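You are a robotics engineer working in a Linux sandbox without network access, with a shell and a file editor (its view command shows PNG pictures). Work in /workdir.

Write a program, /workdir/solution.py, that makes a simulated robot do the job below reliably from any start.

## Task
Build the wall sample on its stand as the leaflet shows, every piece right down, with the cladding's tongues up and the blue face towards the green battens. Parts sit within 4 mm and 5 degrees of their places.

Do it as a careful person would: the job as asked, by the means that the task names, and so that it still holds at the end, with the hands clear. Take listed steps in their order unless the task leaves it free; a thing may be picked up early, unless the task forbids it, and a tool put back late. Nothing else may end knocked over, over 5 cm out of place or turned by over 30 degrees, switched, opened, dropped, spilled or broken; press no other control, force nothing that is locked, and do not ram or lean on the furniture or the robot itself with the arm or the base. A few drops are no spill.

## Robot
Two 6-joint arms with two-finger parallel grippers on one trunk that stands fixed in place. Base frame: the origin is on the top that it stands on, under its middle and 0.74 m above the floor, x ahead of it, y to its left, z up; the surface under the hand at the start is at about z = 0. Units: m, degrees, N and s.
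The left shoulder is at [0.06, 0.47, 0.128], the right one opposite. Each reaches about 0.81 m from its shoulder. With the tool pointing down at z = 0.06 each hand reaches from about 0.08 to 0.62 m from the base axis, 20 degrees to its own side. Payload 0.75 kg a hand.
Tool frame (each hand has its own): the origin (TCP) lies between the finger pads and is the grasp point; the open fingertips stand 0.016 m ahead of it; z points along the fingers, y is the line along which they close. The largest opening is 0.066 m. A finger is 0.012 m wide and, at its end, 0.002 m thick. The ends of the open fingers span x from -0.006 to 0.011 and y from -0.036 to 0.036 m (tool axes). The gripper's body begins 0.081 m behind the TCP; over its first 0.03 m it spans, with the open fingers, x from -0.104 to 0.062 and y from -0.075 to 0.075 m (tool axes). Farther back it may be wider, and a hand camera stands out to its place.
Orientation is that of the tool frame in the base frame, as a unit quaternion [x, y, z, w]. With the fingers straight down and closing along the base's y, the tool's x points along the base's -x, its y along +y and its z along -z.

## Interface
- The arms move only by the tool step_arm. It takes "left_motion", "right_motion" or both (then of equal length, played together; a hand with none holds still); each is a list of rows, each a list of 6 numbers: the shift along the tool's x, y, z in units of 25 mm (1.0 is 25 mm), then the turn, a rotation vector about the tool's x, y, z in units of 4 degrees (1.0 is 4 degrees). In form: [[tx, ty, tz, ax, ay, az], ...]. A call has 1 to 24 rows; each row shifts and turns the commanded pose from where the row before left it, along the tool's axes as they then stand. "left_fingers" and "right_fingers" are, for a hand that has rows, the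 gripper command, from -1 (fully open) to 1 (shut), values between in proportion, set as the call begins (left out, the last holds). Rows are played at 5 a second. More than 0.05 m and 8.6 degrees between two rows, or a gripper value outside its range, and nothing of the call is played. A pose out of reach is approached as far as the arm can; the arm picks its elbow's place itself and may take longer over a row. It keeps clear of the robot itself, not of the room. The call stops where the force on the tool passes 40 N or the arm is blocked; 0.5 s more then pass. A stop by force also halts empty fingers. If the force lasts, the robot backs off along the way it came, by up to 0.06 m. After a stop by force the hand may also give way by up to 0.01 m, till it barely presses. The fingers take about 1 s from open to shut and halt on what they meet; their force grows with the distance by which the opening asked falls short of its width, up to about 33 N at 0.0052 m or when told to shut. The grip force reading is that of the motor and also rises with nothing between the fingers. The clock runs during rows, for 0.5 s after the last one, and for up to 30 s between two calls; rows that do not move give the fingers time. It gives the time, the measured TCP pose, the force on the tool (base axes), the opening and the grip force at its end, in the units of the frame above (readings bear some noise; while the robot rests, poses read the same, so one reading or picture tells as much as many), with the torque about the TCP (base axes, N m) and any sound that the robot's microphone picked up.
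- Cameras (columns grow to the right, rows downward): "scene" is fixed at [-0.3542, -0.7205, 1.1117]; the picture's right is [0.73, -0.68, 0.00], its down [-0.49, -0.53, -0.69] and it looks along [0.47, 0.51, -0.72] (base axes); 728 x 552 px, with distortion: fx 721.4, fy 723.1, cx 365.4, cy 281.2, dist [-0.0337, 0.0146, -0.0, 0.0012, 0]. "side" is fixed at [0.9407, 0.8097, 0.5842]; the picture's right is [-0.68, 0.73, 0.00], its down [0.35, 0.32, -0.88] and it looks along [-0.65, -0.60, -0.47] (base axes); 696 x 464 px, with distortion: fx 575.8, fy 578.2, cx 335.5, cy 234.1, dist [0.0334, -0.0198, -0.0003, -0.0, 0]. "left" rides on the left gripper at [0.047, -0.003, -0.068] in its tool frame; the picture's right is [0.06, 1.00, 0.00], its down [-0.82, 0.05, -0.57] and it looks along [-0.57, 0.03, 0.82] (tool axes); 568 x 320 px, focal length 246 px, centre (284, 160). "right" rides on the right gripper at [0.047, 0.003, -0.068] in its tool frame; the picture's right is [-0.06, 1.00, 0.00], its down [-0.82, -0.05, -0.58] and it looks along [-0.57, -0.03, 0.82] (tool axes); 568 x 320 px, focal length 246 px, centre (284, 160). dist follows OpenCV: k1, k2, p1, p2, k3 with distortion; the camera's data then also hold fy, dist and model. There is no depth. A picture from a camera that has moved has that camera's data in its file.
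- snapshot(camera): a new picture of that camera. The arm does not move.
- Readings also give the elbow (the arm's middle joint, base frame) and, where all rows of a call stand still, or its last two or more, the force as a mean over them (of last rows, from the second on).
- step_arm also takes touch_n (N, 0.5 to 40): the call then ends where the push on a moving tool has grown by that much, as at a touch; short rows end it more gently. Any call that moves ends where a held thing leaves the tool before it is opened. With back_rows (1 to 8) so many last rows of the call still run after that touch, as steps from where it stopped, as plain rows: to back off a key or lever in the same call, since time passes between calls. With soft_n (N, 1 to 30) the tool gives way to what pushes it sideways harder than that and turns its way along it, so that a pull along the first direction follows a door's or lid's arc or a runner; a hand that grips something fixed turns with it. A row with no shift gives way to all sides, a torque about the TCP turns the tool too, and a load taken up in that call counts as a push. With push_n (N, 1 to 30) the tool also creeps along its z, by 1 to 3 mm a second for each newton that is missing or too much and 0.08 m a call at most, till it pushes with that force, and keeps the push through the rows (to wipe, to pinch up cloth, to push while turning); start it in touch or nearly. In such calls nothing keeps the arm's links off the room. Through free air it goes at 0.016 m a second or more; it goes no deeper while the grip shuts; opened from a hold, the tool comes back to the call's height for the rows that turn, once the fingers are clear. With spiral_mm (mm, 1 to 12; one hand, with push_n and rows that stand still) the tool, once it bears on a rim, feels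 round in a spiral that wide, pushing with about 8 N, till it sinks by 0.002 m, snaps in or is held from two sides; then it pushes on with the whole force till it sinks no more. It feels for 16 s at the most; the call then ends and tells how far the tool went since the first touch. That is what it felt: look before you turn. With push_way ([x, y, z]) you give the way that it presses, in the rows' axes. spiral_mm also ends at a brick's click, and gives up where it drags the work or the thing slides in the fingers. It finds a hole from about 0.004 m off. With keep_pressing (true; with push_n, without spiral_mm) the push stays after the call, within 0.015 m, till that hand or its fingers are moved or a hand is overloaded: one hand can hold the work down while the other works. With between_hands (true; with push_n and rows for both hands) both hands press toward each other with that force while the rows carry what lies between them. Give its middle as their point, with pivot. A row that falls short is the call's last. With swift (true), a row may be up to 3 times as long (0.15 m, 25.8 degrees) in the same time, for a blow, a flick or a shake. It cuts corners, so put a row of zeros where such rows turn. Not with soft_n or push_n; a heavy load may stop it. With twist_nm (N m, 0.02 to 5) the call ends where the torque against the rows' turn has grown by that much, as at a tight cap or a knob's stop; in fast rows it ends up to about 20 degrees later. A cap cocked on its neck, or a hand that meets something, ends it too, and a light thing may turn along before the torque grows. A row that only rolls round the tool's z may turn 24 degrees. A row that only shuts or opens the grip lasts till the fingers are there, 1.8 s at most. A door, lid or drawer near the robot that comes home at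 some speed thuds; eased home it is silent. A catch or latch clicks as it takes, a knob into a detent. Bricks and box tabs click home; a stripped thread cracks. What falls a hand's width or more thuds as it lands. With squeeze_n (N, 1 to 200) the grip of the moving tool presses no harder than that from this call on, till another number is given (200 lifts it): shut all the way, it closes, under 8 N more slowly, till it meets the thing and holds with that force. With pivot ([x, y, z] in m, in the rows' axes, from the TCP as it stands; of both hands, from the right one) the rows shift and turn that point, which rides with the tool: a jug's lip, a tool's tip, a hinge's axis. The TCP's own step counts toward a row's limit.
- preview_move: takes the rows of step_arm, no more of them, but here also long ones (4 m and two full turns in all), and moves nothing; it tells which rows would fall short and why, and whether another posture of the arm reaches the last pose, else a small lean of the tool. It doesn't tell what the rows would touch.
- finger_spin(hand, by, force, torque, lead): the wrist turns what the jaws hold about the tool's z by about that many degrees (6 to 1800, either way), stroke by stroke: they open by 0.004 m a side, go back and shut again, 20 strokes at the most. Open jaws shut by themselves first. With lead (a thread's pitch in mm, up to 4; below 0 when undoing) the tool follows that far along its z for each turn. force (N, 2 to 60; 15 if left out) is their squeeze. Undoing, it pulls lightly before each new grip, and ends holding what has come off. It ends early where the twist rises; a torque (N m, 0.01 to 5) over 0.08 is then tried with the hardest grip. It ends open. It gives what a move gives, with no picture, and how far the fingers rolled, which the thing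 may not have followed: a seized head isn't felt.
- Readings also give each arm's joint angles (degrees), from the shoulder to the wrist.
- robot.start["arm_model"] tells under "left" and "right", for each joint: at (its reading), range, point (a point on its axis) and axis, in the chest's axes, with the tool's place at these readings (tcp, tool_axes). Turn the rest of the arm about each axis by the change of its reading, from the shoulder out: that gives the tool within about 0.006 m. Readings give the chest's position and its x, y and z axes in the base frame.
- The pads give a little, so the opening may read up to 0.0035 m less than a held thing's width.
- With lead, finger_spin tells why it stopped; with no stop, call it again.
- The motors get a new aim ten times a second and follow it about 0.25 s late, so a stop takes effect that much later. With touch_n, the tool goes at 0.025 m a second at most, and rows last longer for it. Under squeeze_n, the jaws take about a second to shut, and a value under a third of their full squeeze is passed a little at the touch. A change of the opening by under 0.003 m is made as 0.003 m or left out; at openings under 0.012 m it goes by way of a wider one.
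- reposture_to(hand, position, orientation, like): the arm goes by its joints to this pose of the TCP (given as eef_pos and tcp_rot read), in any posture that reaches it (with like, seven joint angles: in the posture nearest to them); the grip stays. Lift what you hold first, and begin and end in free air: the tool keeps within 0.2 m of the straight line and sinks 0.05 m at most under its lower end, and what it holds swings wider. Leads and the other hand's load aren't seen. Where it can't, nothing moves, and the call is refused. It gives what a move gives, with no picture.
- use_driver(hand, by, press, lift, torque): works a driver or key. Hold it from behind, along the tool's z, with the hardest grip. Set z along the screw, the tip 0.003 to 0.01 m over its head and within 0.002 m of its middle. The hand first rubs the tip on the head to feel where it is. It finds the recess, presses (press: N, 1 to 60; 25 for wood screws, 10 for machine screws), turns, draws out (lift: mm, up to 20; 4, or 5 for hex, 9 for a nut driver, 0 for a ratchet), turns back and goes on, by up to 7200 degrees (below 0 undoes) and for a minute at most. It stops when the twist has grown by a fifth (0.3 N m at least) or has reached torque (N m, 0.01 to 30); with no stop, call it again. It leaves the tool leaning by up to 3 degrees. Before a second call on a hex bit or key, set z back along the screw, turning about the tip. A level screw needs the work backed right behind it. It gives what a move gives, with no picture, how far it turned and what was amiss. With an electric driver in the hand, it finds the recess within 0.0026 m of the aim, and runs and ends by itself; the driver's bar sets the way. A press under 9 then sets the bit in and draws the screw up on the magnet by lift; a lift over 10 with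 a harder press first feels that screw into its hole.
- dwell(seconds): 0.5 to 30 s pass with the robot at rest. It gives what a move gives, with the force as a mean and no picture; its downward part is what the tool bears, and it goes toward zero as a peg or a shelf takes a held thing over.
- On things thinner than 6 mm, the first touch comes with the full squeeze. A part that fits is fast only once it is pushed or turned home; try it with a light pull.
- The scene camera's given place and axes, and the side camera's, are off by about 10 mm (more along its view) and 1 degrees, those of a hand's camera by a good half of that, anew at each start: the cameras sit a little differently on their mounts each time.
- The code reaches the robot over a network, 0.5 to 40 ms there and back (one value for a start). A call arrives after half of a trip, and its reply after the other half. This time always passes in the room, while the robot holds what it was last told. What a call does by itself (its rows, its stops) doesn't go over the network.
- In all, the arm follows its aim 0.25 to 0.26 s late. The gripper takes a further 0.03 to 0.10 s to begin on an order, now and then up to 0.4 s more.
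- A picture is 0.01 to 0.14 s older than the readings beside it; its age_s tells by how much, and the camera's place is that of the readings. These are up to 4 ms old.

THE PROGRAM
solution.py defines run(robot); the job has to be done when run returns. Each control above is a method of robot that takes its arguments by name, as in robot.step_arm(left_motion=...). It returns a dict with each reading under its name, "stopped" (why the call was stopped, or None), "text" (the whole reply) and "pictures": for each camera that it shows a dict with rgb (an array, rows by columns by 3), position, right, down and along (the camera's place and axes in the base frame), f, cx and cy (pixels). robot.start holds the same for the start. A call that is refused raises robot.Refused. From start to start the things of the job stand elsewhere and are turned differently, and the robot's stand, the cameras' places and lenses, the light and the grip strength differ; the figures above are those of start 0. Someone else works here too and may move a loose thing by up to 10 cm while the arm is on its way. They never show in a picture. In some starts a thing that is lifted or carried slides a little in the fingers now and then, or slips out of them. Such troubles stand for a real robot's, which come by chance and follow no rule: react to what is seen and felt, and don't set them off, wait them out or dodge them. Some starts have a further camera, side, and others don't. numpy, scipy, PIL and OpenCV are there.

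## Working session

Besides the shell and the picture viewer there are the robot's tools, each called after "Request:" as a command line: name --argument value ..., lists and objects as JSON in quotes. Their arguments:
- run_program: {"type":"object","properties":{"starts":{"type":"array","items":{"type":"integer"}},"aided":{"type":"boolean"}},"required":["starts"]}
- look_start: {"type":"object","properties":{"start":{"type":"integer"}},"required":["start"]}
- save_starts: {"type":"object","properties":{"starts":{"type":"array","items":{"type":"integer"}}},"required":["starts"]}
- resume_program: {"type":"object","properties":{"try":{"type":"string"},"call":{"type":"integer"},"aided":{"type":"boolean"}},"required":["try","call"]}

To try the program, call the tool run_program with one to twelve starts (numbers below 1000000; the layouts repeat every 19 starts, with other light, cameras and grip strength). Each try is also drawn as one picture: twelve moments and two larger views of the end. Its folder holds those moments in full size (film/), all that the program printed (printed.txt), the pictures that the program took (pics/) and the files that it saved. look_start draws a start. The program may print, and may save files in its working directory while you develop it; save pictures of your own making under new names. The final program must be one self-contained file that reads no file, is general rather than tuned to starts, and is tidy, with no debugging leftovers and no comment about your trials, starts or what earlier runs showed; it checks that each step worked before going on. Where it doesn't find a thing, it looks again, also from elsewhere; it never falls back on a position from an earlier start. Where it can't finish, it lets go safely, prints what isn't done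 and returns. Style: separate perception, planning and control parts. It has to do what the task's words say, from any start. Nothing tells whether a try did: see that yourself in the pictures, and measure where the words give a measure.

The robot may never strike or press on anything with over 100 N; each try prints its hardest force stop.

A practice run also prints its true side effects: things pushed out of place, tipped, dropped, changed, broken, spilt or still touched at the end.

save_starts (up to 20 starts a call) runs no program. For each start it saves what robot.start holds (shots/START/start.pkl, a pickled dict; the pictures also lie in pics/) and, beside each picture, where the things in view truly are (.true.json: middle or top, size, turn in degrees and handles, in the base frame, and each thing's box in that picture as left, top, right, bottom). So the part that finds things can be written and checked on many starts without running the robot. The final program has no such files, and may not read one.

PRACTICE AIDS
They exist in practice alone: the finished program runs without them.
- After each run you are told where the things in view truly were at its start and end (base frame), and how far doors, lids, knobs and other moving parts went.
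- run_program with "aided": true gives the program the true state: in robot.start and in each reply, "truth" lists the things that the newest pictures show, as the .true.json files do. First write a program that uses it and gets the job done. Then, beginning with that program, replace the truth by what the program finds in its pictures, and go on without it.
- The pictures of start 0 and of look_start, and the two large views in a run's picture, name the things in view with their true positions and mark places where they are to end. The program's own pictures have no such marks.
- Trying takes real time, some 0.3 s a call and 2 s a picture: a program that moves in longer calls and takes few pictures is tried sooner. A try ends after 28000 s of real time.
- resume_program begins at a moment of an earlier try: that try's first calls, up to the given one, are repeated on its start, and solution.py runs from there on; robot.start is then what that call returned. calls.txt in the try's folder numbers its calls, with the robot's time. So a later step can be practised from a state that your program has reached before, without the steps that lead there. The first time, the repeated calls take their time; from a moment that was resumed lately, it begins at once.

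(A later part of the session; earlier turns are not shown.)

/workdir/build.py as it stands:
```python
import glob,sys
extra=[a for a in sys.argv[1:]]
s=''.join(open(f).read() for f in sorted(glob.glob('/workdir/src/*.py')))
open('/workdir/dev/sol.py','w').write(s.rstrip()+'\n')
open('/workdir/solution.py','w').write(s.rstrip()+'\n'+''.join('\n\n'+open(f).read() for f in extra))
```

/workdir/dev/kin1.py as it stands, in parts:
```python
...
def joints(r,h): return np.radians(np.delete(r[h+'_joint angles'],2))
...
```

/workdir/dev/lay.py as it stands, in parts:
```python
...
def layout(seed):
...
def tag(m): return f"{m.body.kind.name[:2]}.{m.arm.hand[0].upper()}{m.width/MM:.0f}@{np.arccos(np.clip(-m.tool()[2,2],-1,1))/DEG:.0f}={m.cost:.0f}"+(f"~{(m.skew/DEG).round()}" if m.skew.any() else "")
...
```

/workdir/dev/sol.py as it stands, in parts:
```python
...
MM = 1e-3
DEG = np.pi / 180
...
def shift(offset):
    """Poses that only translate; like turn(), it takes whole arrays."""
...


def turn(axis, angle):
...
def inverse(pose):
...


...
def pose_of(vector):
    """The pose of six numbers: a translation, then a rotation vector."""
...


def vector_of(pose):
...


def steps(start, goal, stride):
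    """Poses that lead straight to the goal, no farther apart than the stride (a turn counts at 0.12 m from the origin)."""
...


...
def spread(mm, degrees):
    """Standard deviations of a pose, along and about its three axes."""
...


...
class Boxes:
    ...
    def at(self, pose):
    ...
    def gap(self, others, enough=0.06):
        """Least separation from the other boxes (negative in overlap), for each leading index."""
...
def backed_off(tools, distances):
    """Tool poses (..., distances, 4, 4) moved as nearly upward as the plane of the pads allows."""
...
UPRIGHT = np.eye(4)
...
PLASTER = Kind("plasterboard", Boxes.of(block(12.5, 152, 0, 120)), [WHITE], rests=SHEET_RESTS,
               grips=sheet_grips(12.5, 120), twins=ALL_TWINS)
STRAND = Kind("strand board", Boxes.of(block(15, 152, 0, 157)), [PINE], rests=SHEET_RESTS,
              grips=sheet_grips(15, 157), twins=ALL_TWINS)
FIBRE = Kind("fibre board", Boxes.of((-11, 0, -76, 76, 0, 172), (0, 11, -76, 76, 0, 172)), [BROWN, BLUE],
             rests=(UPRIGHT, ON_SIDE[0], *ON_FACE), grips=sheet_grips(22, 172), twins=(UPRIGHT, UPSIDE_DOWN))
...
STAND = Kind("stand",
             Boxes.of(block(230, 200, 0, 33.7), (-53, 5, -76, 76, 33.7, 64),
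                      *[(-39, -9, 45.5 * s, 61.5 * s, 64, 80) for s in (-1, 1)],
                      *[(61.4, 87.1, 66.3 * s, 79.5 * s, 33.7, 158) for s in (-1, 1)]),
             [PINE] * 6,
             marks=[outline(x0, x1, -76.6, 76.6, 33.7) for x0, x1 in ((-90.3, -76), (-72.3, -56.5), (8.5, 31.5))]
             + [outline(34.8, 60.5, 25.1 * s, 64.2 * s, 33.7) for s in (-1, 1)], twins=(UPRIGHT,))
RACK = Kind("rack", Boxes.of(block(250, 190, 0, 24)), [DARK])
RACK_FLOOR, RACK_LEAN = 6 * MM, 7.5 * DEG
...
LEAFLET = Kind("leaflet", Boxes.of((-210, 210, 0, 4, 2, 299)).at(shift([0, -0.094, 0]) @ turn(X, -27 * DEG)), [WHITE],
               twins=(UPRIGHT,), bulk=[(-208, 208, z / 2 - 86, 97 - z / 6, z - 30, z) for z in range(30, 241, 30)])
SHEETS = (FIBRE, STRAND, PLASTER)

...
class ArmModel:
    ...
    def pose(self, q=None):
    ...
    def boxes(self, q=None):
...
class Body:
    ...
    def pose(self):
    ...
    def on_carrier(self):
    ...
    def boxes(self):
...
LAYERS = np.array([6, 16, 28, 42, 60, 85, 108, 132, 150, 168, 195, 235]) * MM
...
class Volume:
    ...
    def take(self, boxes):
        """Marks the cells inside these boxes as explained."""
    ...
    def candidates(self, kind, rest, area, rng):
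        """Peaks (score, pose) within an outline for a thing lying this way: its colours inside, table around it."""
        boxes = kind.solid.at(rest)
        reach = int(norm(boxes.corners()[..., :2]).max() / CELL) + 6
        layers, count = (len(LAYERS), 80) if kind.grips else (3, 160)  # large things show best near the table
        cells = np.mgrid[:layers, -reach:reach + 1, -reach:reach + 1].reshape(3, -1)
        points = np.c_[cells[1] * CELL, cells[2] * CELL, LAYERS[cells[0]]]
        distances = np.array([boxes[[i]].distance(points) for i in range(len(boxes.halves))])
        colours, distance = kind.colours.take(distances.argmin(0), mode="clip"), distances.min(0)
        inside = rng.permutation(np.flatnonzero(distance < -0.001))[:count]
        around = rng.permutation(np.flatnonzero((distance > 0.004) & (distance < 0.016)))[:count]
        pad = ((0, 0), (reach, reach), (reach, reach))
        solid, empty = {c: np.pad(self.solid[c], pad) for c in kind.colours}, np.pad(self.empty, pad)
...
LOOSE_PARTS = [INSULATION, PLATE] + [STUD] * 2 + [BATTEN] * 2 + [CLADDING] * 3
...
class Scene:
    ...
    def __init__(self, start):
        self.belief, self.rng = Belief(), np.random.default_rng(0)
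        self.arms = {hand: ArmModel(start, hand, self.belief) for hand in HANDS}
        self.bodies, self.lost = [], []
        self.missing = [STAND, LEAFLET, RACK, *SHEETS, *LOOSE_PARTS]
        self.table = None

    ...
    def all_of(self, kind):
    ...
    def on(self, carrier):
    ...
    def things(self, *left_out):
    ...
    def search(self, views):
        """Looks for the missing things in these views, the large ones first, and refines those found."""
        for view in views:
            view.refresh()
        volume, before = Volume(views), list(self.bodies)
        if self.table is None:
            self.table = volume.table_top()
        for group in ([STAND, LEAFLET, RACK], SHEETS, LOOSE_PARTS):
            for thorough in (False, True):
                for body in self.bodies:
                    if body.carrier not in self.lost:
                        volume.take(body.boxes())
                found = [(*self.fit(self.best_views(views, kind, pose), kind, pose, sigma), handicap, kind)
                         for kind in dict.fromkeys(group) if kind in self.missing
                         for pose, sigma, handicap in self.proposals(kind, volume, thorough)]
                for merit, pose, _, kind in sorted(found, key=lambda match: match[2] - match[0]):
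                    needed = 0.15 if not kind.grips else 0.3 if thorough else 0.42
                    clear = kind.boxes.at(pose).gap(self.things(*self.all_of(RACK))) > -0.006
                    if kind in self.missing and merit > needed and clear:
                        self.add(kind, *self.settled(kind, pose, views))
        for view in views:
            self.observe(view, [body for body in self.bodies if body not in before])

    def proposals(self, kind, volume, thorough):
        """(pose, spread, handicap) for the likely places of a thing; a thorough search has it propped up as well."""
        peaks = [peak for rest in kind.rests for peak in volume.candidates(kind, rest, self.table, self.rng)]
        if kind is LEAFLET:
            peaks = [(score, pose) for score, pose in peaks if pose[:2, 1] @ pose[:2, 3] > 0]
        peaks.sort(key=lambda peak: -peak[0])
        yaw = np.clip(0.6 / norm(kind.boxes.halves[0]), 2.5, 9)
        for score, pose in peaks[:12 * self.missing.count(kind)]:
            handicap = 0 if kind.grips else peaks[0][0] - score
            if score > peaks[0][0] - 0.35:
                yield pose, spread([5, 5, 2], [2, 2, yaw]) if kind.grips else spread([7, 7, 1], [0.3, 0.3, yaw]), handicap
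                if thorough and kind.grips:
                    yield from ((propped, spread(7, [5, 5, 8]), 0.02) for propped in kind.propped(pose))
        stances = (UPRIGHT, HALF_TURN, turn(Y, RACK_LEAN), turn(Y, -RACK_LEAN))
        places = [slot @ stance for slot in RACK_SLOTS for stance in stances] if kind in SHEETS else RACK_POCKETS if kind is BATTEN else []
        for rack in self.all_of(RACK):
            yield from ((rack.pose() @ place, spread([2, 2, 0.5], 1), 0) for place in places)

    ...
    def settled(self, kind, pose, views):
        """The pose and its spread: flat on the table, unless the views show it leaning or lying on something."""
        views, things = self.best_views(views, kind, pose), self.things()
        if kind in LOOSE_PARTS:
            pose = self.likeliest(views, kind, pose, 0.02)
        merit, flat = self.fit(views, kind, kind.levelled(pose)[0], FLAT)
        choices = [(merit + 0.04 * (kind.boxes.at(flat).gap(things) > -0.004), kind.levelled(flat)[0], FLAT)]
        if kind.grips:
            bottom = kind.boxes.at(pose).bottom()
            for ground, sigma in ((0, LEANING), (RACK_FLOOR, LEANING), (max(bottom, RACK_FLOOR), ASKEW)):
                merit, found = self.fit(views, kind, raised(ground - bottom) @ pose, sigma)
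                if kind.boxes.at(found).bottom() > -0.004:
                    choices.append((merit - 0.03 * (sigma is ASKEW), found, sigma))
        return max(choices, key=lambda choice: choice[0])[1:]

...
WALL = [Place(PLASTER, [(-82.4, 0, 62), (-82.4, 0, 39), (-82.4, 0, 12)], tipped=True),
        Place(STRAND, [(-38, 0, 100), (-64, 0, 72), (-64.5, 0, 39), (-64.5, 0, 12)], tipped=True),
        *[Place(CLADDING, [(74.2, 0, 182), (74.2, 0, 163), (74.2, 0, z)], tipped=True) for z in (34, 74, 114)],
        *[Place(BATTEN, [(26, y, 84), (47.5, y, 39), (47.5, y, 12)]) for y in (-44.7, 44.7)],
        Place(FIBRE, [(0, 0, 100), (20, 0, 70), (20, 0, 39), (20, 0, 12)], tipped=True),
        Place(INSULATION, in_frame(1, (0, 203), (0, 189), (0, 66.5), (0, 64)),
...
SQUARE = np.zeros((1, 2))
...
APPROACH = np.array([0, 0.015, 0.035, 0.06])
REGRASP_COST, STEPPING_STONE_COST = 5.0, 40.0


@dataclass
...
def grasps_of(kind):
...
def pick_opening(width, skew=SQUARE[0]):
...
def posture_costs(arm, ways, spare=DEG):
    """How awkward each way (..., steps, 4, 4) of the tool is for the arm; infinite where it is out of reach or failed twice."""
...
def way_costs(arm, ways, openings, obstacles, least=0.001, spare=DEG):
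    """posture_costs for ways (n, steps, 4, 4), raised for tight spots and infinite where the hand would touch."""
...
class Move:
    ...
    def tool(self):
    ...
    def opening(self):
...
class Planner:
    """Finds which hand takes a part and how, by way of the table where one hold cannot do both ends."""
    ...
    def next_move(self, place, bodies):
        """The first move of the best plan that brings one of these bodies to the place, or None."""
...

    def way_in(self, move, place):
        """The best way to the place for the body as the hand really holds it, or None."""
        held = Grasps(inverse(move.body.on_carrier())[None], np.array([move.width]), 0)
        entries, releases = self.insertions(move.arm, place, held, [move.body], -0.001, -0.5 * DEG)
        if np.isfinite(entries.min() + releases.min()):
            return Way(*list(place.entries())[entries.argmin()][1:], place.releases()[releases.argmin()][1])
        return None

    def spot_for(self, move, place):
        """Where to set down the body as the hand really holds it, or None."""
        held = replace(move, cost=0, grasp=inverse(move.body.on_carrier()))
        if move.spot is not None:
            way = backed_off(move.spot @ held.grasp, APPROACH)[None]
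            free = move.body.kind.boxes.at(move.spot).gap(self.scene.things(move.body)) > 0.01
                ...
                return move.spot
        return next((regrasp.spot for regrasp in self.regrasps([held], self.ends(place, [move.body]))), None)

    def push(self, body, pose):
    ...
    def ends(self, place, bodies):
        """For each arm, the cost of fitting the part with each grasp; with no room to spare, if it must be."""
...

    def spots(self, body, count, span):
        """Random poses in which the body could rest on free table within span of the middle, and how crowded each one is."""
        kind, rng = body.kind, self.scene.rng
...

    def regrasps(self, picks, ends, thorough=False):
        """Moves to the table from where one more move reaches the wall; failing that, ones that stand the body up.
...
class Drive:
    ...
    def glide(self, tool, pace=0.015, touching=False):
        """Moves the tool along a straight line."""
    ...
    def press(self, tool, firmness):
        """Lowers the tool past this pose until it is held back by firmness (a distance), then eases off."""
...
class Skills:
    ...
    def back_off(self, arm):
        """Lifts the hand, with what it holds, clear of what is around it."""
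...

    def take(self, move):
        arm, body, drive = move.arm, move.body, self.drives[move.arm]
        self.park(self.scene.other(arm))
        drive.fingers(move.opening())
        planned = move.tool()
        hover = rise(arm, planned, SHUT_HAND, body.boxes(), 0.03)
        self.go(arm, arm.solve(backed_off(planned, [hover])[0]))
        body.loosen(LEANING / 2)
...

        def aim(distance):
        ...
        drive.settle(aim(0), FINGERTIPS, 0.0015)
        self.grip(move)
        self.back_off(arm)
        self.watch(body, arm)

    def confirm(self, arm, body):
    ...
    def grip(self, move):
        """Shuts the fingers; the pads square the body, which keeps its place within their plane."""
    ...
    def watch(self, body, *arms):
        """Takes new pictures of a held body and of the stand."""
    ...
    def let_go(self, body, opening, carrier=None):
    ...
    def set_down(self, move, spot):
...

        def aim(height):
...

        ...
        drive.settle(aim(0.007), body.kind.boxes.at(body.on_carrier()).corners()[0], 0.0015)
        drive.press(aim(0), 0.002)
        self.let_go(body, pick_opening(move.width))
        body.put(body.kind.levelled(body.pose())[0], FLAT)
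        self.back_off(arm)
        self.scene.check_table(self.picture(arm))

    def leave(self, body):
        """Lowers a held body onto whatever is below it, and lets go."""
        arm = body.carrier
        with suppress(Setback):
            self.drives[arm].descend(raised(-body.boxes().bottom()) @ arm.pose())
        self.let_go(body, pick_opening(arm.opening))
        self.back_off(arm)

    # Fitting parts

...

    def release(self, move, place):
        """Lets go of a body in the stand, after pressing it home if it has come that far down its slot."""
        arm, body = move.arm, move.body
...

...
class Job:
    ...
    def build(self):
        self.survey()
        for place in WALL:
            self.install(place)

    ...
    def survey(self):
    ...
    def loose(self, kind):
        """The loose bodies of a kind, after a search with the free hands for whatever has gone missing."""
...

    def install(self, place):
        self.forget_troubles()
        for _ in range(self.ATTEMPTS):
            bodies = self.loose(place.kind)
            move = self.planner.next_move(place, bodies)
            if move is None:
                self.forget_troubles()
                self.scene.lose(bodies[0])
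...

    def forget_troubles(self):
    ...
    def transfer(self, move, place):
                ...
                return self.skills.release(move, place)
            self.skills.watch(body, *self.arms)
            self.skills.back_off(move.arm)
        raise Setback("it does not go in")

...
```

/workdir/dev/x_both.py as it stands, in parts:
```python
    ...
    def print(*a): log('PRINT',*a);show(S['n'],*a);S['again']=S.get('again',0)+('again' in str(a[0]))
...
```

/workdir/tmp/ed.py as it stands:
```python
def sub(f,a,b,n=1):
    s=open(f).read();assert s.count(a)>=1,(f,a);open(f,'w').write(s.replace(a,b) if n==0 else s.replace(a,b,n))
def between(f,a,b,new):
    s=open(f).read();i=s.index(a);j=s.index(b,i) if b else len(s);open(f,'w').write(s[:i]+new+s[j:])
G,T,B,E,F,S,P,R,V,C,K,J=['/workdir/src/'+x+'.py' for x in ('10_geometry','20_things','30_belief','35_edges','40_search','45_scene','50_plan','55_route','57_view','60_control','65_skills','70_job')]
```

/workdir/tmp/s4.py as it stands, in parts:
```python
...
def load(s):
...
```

```bash
cd /workdir/tmp && grep -n "\.grips" ../src/*.py && cat > e43.py <<'EOF'
from ed import *
sub(T,"""for s in (-1, 1)], twins=(UPRIGHT,))
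RACK =""","""for s in (-1, 1)],
             grips=[(X, 58, [(-24, 0, 55), (-24, 0, 59)])], twins=(UPRIGHT,))
RACK =""")
sub(T,"SHEETS = (FIBRE, STRAND, PLASTER)","FIXTURES, SHEETS = (STAND, LEAFLET, RACK), (FIBRE, STRAND, PLASTER)")
sub(F,"layers, count = (len(LAYERS), 80) if kind.grips else (3, 160)","layers, count = (3, 160) if kind in FIXTURES else (len(LAYERS), 80)")
sub(S,"[STAND, LEAFLET, RACK, *SHEETS, *LOOSE_PARTS]","[*FIXTURES, *SHEETS, *LOOSE_PARTS]")
sub(S,"([STAND, LEAFLET, RACK], SHEETS, LOOSE_PARTS)","(FIXTURES, SHEETS, LOOSE_PARTS)")
sub(S,"0.15 if not kind.grips else","0.15 if kind in FIXTURES else")
sub(S,"""            handicap = 0 if kind.grips else peaks[0][0] - score
            if score > peaks[0][0] - 0.35:
                yield pose, spread([5, 5, 2], [2, 2, yaw]) if kind.grips else spread([7, 7, 1], [0.3, 0.3, yaw]), handicap
                if thorough and kind.grips:
""","""            behind = peaks[0][0] - score
            if behind < 0.35 and kind in FIXTURES:
                yield pose, spread([7, 7, 1], [0.3, 0.3, yaw]), behind
            elif behind < 0.35:
                yield pose, spread([5, 5, 2], [2, 2, yaw]), 0
                if thorough:
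""")
sub(S,"        if kind.grips:\n","        if kind not in FIXTURES:\n")

sub(P,'''    def way_in(self, move, place):''','''    def clearing_move(self, body):
        """A move that takes a neighbour of the body out of the hand's way, or None."""
        neighbours = [other for other in self.scene.on(None) if other.kind in LOOSE_PARTS and other is not body]
        for other in sorted(neighbours, key=lambda other: float(other.boxes().gap(body.boxes(), 0.15)))[:2]:
            for move in self.regrasps(self.square_picks(other), {}):
                return move
        return None

    def stand_move(self, origin):
        """A move that slides the stand, no farther than STAND_PLAY from its origin, to where all of it is in easy reach."""
        stand, rng = self.scene.all_of(STAND)[0], self.scene.rng
        picks, others = self.square_picks(stand), self.scene.things(stand)
        room = min(stand.boxes().gap(others), 0.008) - 0.001
        for share in sorted(rng.uniform(-1, 1, (400, 6)) * (STAND_PLAY > 0), key=norm):
            way = steps(stand.pose(), origin @ pose_of(share * STAND_PLAY), 0.008)
            if STAND.boxes.at(way).gap(others).min() > room and self.in_reach(way[-1], 3.5 * DEG):
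                moves = [replace(pick, spot=way[-1], cost=pick.cost + self.sliding_cost(pick, way, others)) for pick in picks]
                if any(np.isfinite(move.cost) for move in moves):
                    return min(moves, key=lambda move: move.cost)
        return None

    def sliding_cost(self, pick, way, obstacles):
        tools = np.r_[[pick.tool()], way @ pick.grasp, backed_off(way[-1] @ pick.grasp, APPROACH)]
        return way_costs(pick.arm, tools[None], np.array([pick.opening()]), obstacles)[0]

    def in_reach(self, stand, spare):
        """Whether, with the stand at this pose, some arm reaches each place with so much to spare in its joints."""
        for place in WALL:
            grasps = grasps_of(place.kind)
            tools = grasps.tools[grasps.tools[:, 2, 2] < -0.4]
            ways = stand @ shift(np.multiply(place.stops[-2:], MM)) @ tools[:, None]
            if not any(np.isfinite(posture_costs(arm, ways, spare)).any() for arm in self.scene.arms.values()):
                return False
        return True

    def way_in(self, move, place):''')
sub(P,'''    def spots(self, body''','''    def square_picks(self, body):
        return [pick for arm in self.scene.arms.values() for pick, _ in self.picks(arm, body, grasps_of(body.kind), SQUARE, 0.001)]

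    def spots(self, body''')
sub(P,"""        return next((regrasp.spot for regrasp in self.regrasps([held], self.ends(place, [move.body]))), None)
""","""        ends = self.ends(place, [move.body]) if move.body.kind is place.kind else {}
        return next((regrasp.spot for regrasp in self.regrasps([held], ends)), None)
""")
sub(P,"REGRASP_COST, STEPPING_STONE_COST = 5.0, 40.0\n","REGRASP_COST, STEPPING_STONE_COST = 5.0, 40.0\nSTAND_PLAY = spread([25, 25, 0], [0, 0, 18])\n")

sub(K,'''    def take(self, move):
''','''    def take(self, move):
        self.take_hold(move)
        self.back_off(move.arm)
        self.watch(move.body, move.arm)

    def take_hold(self, move):
''')
sub(K,'''        self.grip(move)
        self.back_off(arm)
        self.watch(body, arm)
''','''        self.grip(move)
''')
sub(K,'''        drive.press(aim(0), 0.002)
        self.let_go(body, pick_opening(move.width))
''','''        drive.press(aim(0), 0.002)
        self.release_on_table(move)

    def slide(self, move):
        """Draws a body over the table to the move's spot."""
        self.take_hold(move)
        try:
            self.drives[move.arm].glide(move.spot @ inverse(move.body.on_carrier()), 0.006, touching=True)
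        finally:
            self.release_on_table(move)

    def release_on_table(self, move):
        arm, body = move.arm, move.body
        self.let_go(body, pick_opening(move.width))
''')
sub(K,'''    def release(self, move, place):
''','''    def withdraw(self, body, way):
        """Takes out a body that did not go in: upward, or back along its way where the arm does not reach that high."""
        self.watch(body, *self.arms)
        self.back_off(body.carrier)
        if body.boxes().gap(self.scene.things(body)) < 0.008:
            for stop in way.stops[-2::-1]:
                self.drives[body.carrier].glide(self.aim(body, stop))

    def release(self, move, place):
''')
sub(J,'''            self.skills.watch(body, *self.arms)
            self.skills.back_off(move.arm)
''','''            self.skills.withdraw(body, way)
''')
sub(J,'''        self.survey()
''','''        self.survey()
        self.bring_stand_in_reach()
''')
sub(J,'''    def install(self, place):
        self.forget_troubles()
        for _ in range(self.ATTEMPTS):
            bodies = self.loose(place.kind)
            move = self.planner.next_move(place, bodies)
            if move is None:
''','''    def bring_stand_in_reach(self):
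        """Slides the empty stand a little where one of its slots lies beyond the arms' turn."""
        origin = self.loose(STAND)[0].pose()
        for _ in range(3):
            reached = self.planner.in_reach(self.loose(STAND)[0].pose(), 1.2 * DEG)
            move = None if reached else self.planner.stand_move(origin)
            if move is None:
                return
            try:
                self.skills.slide(move)
            except Setback as reason:
                print(f"Trying to slide the stand again: {reason}.")
                with suppress(Setback):
                    self.skills.back_off(move.arm)

    def install(self, place):
        self.forget_troubles()
        stuck = False
        for _ in range(self.ATTEMPTS):
            bodies = self.loose(place.kind)
            move = self.planner.next_move(place, bodies)
            if move is None and stuck:
                move = self.planner.clearing_move(bodies[0])
            stuck = move is None
            if stuck:
''')
EOF
python3 e43.py && cd .. && python3 build.py && cat > tmp/r7.py <<'EOF'
import sys;sys.path[:0]=['/workdir/dev','/workdir/tmp']
from r3 import *
S=layout(3);st=S.all_of(STAND)[0];S.bodies=[st];P=Planner(S)
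for y0 in (0,180):
  for y in (-.08,-.02,.04,.1,.15):
    row=[]
    for yaw in (-25,-12,-5,0,5,12,25):
        for x in np.arange(.18,.28,.005):
            if P.in_reach(shift([x,y,0])@turn(Z,(y0+yaw)*DEG),1.2*DEG): break
        row.append(round(x/MM))
    print(y0,y,row)
for s in STARTS:
    S=load(s);S.lost=[];P=Planner(S);p=S.all_of(STAND)[0].pose();print(s,max([0]+[a for a in np.arange(.2,6,.2) if P.in_reach(p,a*DEG)]).round(1),end='; ')
for seed in (3,34):
    S=layout(seed);P=Planner(S);p=S.all_of(STAND)[0].pose();t=time.time();m=P.stand_move(p);print(seed,P.in_reach(p,1.2*DEG),m and (tag(m),vector_of(inverse(p)@m.spot)/[MM,MM,MM,DEG,DEG,DEG]),time.time()-t)
EOF
timeout 570 python3 tmp/r7.py
```

```text
../src/20_things.py:47:        self.name, self.boxes, self.colours, self.grips = name, boxes, np.array(colours), grips
../src/40_search.py:82:        layers, count = (len(LAYERS), 80) if kind.grips else (3, 160)  # large things show best near the table
../src/45_scene.py:178:                    needed = 0.15 if not kind.grips else 0.3 if thorough else 0.42
../src/45_scene.py:193:            handicap = 0 if kind.grips else peaks[0][0] - score
../src/45_scene.py:195:                yield pose, spread([5, 5, 2], [2, 2, yaw]) if kind.grips else spread([7, 7, 1], [0.3, 0.3, yaw]), handicap
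../src/45_scene.py:196:                if thorough and kind.grips:
../src/45_scene.py:221:        if kind.grips:
../src/50_plan.py:110:    for order, (axis, width, points) in enumerate(kind.grips):
0 -0.08 [180, 195, 220, 200, 180, 180, 180]
0 -0.02 [180, 180, 205, 220, 195, 180, 180]
0 0.04 [180, 180, 190, 210, 210, 185, 180]
0 0.1 [180, 180, 180, 195, 220, 200, 180]
0 0.15 [180, 180, 180, 190, 205, 215, 180]
180 -0.08 [180, 200, 215, 195, 180, 180, 180]
180 -0.02 [180, 185, 205, 215, 195, 180, 180]
180 0.04 [180, 180, 190, 205, 210, 190, 180]
180 0.1 [180, 180, 180, 190, 205, 200, 180]
180 0.15 [180, 180, 180, 180, 195, 200, 180]
0 5.8; 1 5.8; 2 5.8; 3 5.8; 4 5.8; 5 5.8; 6 5.8; 8 5.8; 9 5.8; 10 5.8; 11 5.8; 12 5.8; 13 5.8; 14 3.6; 15 5.8; 16 5.8; 17 5.8; 18 2.2; 3 False ('st.L58@14=2', array([ 5.77, -5.82,  0.  ,  0.  ,  0.  ,  5.42])) 0.1273043155670166
34 False ('st.L58@14=2', array([ 1.31, -1.78,  0.  ,  0.  ,  0.  , -9.1 ])) 0.12941646575927734
```

```bash
cd /workdir && ls && ls src dev tmp | head -150 && wc -l src/* solution.py
```

```text
build.py
dev
pics
runs
shots
solution.py
src
start0
tmp
dev:
__pycache__
collect.py
data.py
kin0.py
kin1.py
lay.py
mock.py
off.py
rand.py
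rec.py
shape.py
sol.py
st.py
vis0.py
x_both.py
x_ctl.py
x_inject.py
x_pinch.py
x_probe.py
x_survey.py
x_trace.py

src:
10_geometry.py
20_things.py
30_belief.py
35_edges.py
40_search.py
45_scene.py
50_plan.py
55_route.py
57_view.py
60_control.py
65_skills.py
70_job.py

tmp:
a.png
armfit.py
armfit2.py
armfit3.py
b.png
b1.py
ba.pkl
ba.py
bev.py
bev2.py
bj.py
c1.py
c2.py
c3.py
c4.py
c5.py
c6.py
c7.npy
c7.py
cal0.pkl
cal1.pkl
cal10.pkl
cal11.pkl
cal12.pkl
cal13.pkl
cal14.pkl
cal15.pkl
cal16.pkl
cal17.pkl
cal18.pkl
cal2.pkl
cal3.pkl
cal4.pkl
cal5.pkl
cal6.pkl
cal8.pkl
cal9.pkl
cal_truth.py
cams_005_start13.pkl
cams_005_start8.pkl
chk.py
colan.py
colstat.py
coltrain.py
d46.py
d49.py
dims.py
e1.py
e2.py
e3.py
e4.py
e40.py
e41.py
e42.py
e43.py
e5.py
e6.py
e7.py
e8.py
ed.py
end024a.png
end024b.png
end025.png
ent.py
fing.py
fit1.py
fric.npy
fric.py
grip.py
held.py
held2.py
ins.py
insul.py
k.npz
k1.py
k2.py
k3.py
k4.py
k5.py
k6.py
lay1.txt
m.pkl
m1.png
m2.png
m3.png
manual.py
mem.py
mock.txt
mon.txt
mont.py
o.txt
p.out
p1.py
p2.py
p3.py
p4.py
p5.py
probe.pkl
prof.py
q1.py
q10.py
q2.py
q3.py
q4.py
q5.py
q6.py
q7.py
q8.py
q9.py
r1.py
r2.py
r3.py
   262 src/10_geometry.py
   170 src/20_things.py
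   145 src/30_belief.py
   211 src/35_edges.py
   117 src/40_search.py
   239 src/45_scene.py
   364 src/50_plan.py
   116 src/55_route.py
    60 src/57_view.py
   125 src/60_control.py
   277 src/65_skills.py
   198 src/70_job.py
  2284 solution.py
  4568 total
```

```bash
cd /workdir && diff -r tmp/src_024 src
```

```text
diff -r tmp/src_024/20_things.py src/20_things.py
134c134
<                 grips=[(X, 19, [(0, y, z) for y in (0, -20, 20, -32, 32, -48, 48) for z in (24, 33)]),
---
>                 grips=[(X, 19, [(0, y, z) for y in (0, -20, 20, -32, 32, -48, 48, -65, 65) for z in (24, 33)]),
160c160,161
<              + [outline(34.8, 60.5, 25.1 * s, 64.2 * s, 33.7) for s in (-1, 1)], twins=(UPRIGHT,))
---
>              + [outline(34.8, 60.5, 25.1 * s, 64.2 * s, 33.7) for s in (-1, 1)],
>              grips=[(X, 58, [(-24, 0, 55), (-24, 0, 59)])], twins=(UPRIGHT,))
167c168
< SHEETS = (FIBRE, STRAND, PLASTER)
---
> FIXTURES, SHEETS = (STAND, LEAFLET, RACK), (FIBRE, STRAND, PLASTER)
diff -r tmp/src_024/40_search.py src/40_search.py
82c82
<         layers, count = (len(LAYERS), 80) if kind.grips else (3, 160)  # large things show best near the table
---
>         layers, count = (3, 160) if kind in FIXTURES else (len(LAYERS), 80)  # large things show best near the table
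diff -r tmp/src_024/45_scene.py src/45_scene.py
17c17
<         self.missing = [STAND, LEAFLET, RACK, *SHEETS, *LOOSE_PARTS]
---
>         self.missing = [*FIXTURES, *SHEETS, *LOOSE_PARTS]
169c169
<         for group in ([STAND, LEAFLET, RACK], SHEETS, LOOSE_PARTS):
---
>         for group in (FIXTURES, SHEETS, LOOSE_PARTS):
178c178
<                     needed = 0.15 if not kind.grips else 0.3 if thorough else 0.42
---
>                     needed = 0.15 if kind in FIXTURES else 0.3 if thorough else 0.42
193,196c193,198
<             handicap = 0 if kind.grips else peaks[0][0] - score
<             if score > peaks[0][0] - 0.35:
<                 yield pose, spread([5, 5, 2], [2, 2, yaw]) if kind.grips else spread([7, 7, 1], [0.3, 0.3, yaw]), handicap
<                 if thorough and kind.grips:
---
>             behind = peaks[0][0] - score
>             if behind < 0.35 and kind in FIXTURES:
>                 yield pose, spread([7, 7, 1], [0.3, 0.3, yaw]), behind
>             elif behind < 0.35:
>                 yield pose, spread([5, 5, 2], [2, 2, yaw]), 0
>                 if thorough:
221c223
<         if kind.grips:
---
>         if kind not in FIXTURES:
diff -r tmp/src_024/50_plan.py src/50_plan.py
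24a25
>     sideways: tuple = ()  # lower ways in from the wall's ends, each in place of the stops before the last two
53c54,57
<         yield 4 * self.tipped, stops, raised([-depth * MM] * self.is_guided()) @ stops[-1]
---
>         straight = raised([-depth * MM] * self.is_guided()) @ stops[-1]
>         yield 4 * self.tipped, stops, straight
>         for lead in self.sideways:
>             yield 1, np.r_[shift(np.multiply(lead, MM)), stops[-1:]], straight
65a70,74
> def in_frame(side, *stops):
>     """Stops (y, z) in the plane of the timber frame, on one side of its middle."""
>     return [(-24, side * y, z) for y, z in stops]
> 
> 
72,74c81,85
<         Place(INSULATION, [(-24, 0, 203), (-24, 0, 189), (-24, 0, 66.5), (-24, 0, 64)]),
<         *[Place(STUD, [(-24, y * side, z) for y, z in ((60, 203), (60, 189), (60, 92), (53.5, 87), (53.5, 64))]) for side in (-1, 1)],
<         Place(PLATE, [(-24, 0, 235), (-24, 0, 217), (-24, 0, 184)])]
---
>         Place(INSULATION, in_frame(1, (0, 203), (0, 189), (0, 66.5), (0, 64)),
>               sideways=[in_frame(side, (135, 100), (112, 91), (0, 91)) for side in (-1, 1)]),
>         *[Place(STUD, in_frame(side, (60, 203), (60, 189), (60, 92), (53.5, 87), (53.5, 64)),
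>                 sideways=[in_frame(side, (128, 101), (105, 92), (60, 92))]) for side in (-1, 1)],
>         Place(PLATE, in_frame(1, (0, 235), (0, 217), (0, 184)))]
79a91
> DOUBLE_SKEWS = np.array([(swivel, roll) for swivel in (-35, -20, 20, 35) for roll in (-24, -13, 13, 24)]) * DEG
81c93,94
< REGRASP_COST = 5.0
---
> REGRASP_COST, STEPPING_STONE_COST = 5.0, 40.0
> STAND_PLAY = spread([25, 25, 0], [0, 0, 18])
180c193,195
<         for skews, least in ((SQUARE, 0.001), (SQUARE, -0.005), (SKEWS, 0.001)):
---
>         if not any(np.isfinite(costs).any() for costs in ends.values()):
>             return None
>         for skews, least in ((SQUARE, 0.001), (SQUARE, -0.005), (SKEWS, 0.001), (np.r_[SKEWS, DOUBLE_SKEWS], -0.003)):
182a198,200
>             for good_enough, thorough in ((2 * REGRASP_COST, False), (STEPPING_STONE_COST, True)):
>                 if all(move.cost > good_enough for move in moves):
>                     moves += [move for body in bodies for move in self.regrasps([p for p, _ in picks if p.body is body], ends, thorough)]
184,186d201
<             if picks and best.cost > 2 * REGRASP_COST:
<                 moves += [move for body in bodies for move in self.regrasps([p for p, _ in picks if p.body is body], ends)]
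<                 best = min(moves, key=lambda move: move.cost)
190a206,240
>     def clearing_move(self, body):
>         """A move that takes a neighbour of the body out of the hand's way, or None."""
>         neighbours = [other for other in self.scene.on(None) if other.kind in LOOSE_PARTS and other is not body]
>         for other in sorted(neighbours, key=lambda other: float(other.boxes().gap(body.boxes(), 0.15)))[:2]:
>             for move in self.regrasps(self.square_picks(other), {}):
>                 return move
>         return None
> 
>     def stand_move(self, origin):
>         """A move that slides the stand, no farther than STAND_PLAY from its origin, to where all of it is in easy reach."""
>         stand, rng = self.scene.all_of(STAND)[0], self.scene.rng
>         picks, others = self.square_picks(stand), self.scene.things(stand)
>         room = min(stand.boxes().gap(others), 0.008) - 0.001
>         for share in sorted(rng.uniform(-1, 1, (400, 6)) * (STAND_PLAY > 0), key=norm):
>             way = steps(stand.pose(), origin @ pose_of(share * STAND_PLAY), 0.008)
>             if STAND.boxes.at(way).gap(others).min() > room and self.in_reach(way[-1], 3.5 * DEG):
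>                 moves = [replace(pick, spot=way[-1], cost=pick.cost + self.sliding_cost(pick, way, others)) for pick in picks]
>                 if any(np.isfinite(move.cost) for move in moves):
>                     return min(moves, key=lambda move: move.cost)
>         return None
> 
>     def sliding_cost(self, pick, way, obstacles):
>         tools = np.r_[[pick.tool()], way @ pick.grasp, backed_off(way[-1] @ pick.grasp, APPROACH)]
>         return way_costs(pick.arm, tools[None], np.array([pick.opening()]), obstacles)[0]
> 
>     def in_reach(self, stand, spare):
>         """Whether, with the stand at this pose, some arm reaches each place with so much to spare in its joints."""
>         for place in WALL:
>             grasps = grasps_of(place.kind)
>             tools = grasps.tools[grasps.tools[:, 2, 2] < -0.4]
>             ways = stand @ shift(np.multiply(place.stops[-2:], MM)) @ tools[:, None]
>             if not any(np.isfinite(posture_costs(arm, ways, spare)).any() for arm in self.scene.arms.values()):
>                 return False
>         return True
> 
207c257,258
<         return next((regrasp.spot for regrasp in self.regrasps([held], self.ends(place, [move.body]))), None)
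---
>         ends = self.ends(place, [move.body]) if move.body.kind is place.kind else {}
>         return next((regrasp.spot for regrasp in self.regrasps([held], ends)), None)
221c272
<         """For each arm, the cost of fitting the part with each grasp."""
---
>         """For each arm, the cost of fitting the part with each grasp; with no room to spare, if it must be."""
223,224c274,279
<         return {arm: np.maximum(*[costs.min(0) for costs in self.insertions(arm, place, grasps, bodies)])
<                 + grasps.costs + hold_costs(place.kind, pose, grasps) for arm in self.scene.arms.values()}
---
>         for margins in ((0.001, DEG), (0, 0)):
>             ends = {arm: np.maximum(*[costs.min(0) for costs in self.insertions(arm, place, grasps, bodies, *margins)])
>                     + grasps.costs + hold_costs(place.kind, pose, grasps) for arm in self.scene.arms.values()}
>             if any(np.isfinite(costs).any() for costs in ends.values()):
>                 break
>         return ends
226c281
<     def insertions(self, arm, place, grasps, bodies, least=0.001, spare=DEG):
---
>     def insertions(self, arm, place, grasps, bodies, least, spare):
238a294
>                    + np.where(place.kind.boxes.at(stand @ stops[0]).gap(obstacles) > 0.012, 0, np.inf)
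260,261c316,320
<     def spots(self, body, count):
<         """Random poses in which the body could rest in a free part of the table, and how crowded each one is."""
---
>     def square_picks(self, body):
>         return [pick for arm in self.scene.arms.values() for pick, _ in self.picks(arm, body, grasps_of(body.kind), SQUARE, 0.001)]
> 
>     def spots(self, body, count, span):
>         """Random poses in which the body could rest on free table within span of the middle, and how crowded each one is."""
264c323
<         places = np.c_[rng.uniform(0.1, 0.56, count), rng.uniform(-0.55, 0.55, count), np.zeros(count)]
---
>         places = np.c_[rng.uniform(0.1, 0.56, count), rng.uniform(-span, span, count), np.zeros(count)]
271,272c330,334
<     def regrasps(self, picks, ends):
<         """Moves to the table from where one more move reaches the wall; failing that, ones that stand the body up."""
---
>     def regrasps(self, picks, ends, thorough=False):
>         """Moves to the table from where one more move reaches the wall; failing that, ones that stand the body up.
> 
>         A thorough search tries more grasps, on the part of the table that both arms reach.
>         """
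277c339
<         spots, crowding = self.spots(body, 2500)
---
>         spots, crowding = self.spots(body, 12000, 0.18) if thorough else self.spots(body, 2500, 0.55)
280,281c342,344
<         finals = [(arm, twin, index) for arm, costs in ends.items() for index in np.argsort(costs)[:16]
<                   if np.isfinite(costs[index]) for twin in kind.twins]
---
>         ranked = {arm: np.argsort(costs)[:np.isfinite(costs).sum()] for arm, costs in ends.items()}
>         finals = [(arm, twin, index) for arm, order in ranked.items() for twin in kind.twins
>                   for index in (order[::1 + len(order) // 40] if thorough else order[:16])]
294c357
<             stepping_stone = 40 + 10 * (np.abs(spots[:, 2, 2]) < 0.5) + 40 * norm(spots[:, :2, 3] - [0.35, 0])
---
>             stepping_stone = STEPPING_STONE_COST + 10 * (np.abs(spots[:, 2, 2]) < 0.5) + 40 * norm(spots[:, :2, 3] - [0.35, 0])
diff -r tmp/src_024/65_skills.py src/65_skills.py
57a58,62
>         self.take_hold(move)
>         self.back_off(move.arm)
>         self.watch(move.body, move.arm)
> 
>     def take_hold(self, move):
86,87d90
<         self.back_off(arm)
<         self.watch(body, arm)
139a143,154
>         self.release_on_table(move)
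> 
>     def slide(self, move):
>         """Draws a body over the table to the move's spot."""
>         self.take_hold(move)
>         try:
>             self.drives[move.arm].glide(move.spot @ inverse(move.body.on_carrier()), 0.006, touching=True)
>         finally:
>             self.release_on_table(move)
> 
>     def release_on_table(self, move):
>         arm, body = move.arm, move.body
231a247,254
> 
>     def withdraw(self, body, way):
>         """Takes out a body that did not go in: upward, or back along its way where the arm does not reach that high."""
>         self.watch(body, *self.arms)
>         self.back_off(body.carrier)
>         if body.boxes().gap(self.scene.things(body)) < 0.008:
>             for stop in way.stops[-2::-1]:
>                 self.drives[body.carrier].glide(self.aim(body, stop))
diff -r tmp/src_024/70_job.py src/70_job.py
21a22
>         self.bring_stand_in_reach()
74a76,90
>     def bring_stand_in_reach(self):
>         """Slides the empty stand a little where one of its slots lies beyond the arms' turn."""
>         origin = self.loose(STAND)[0].pose()
>         for _ in range(3):
>             reached = self.planner.in_reach(self.loose(STAND)[0].pose(), 1.2 * DEG)
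>             move = None if reached else self.planner.stand_move(origin)
>             if move is None:
>                 return
>             try:
>                 self.skills.slide(move)
>             except Setback as reason:
>                 print(f"Trying to slide the stand again: {reason}.")
>                 with suppress(Setback):
>                     self.skills.back_off(move.arm)
> 
76a93
>         stuck = False
80c97,100
<             if move is None:
---
>             if move is None and stuck:
>                 move = self.planner.clearing_move(bodies[0])
>             stuck = move is None
>             if stuck:
111,112c131
<             self.skills.watch(body, *self.arms)
<             self.skills.back_off(move.arm)
---
>             self.skills.withdraw(body, way)
```

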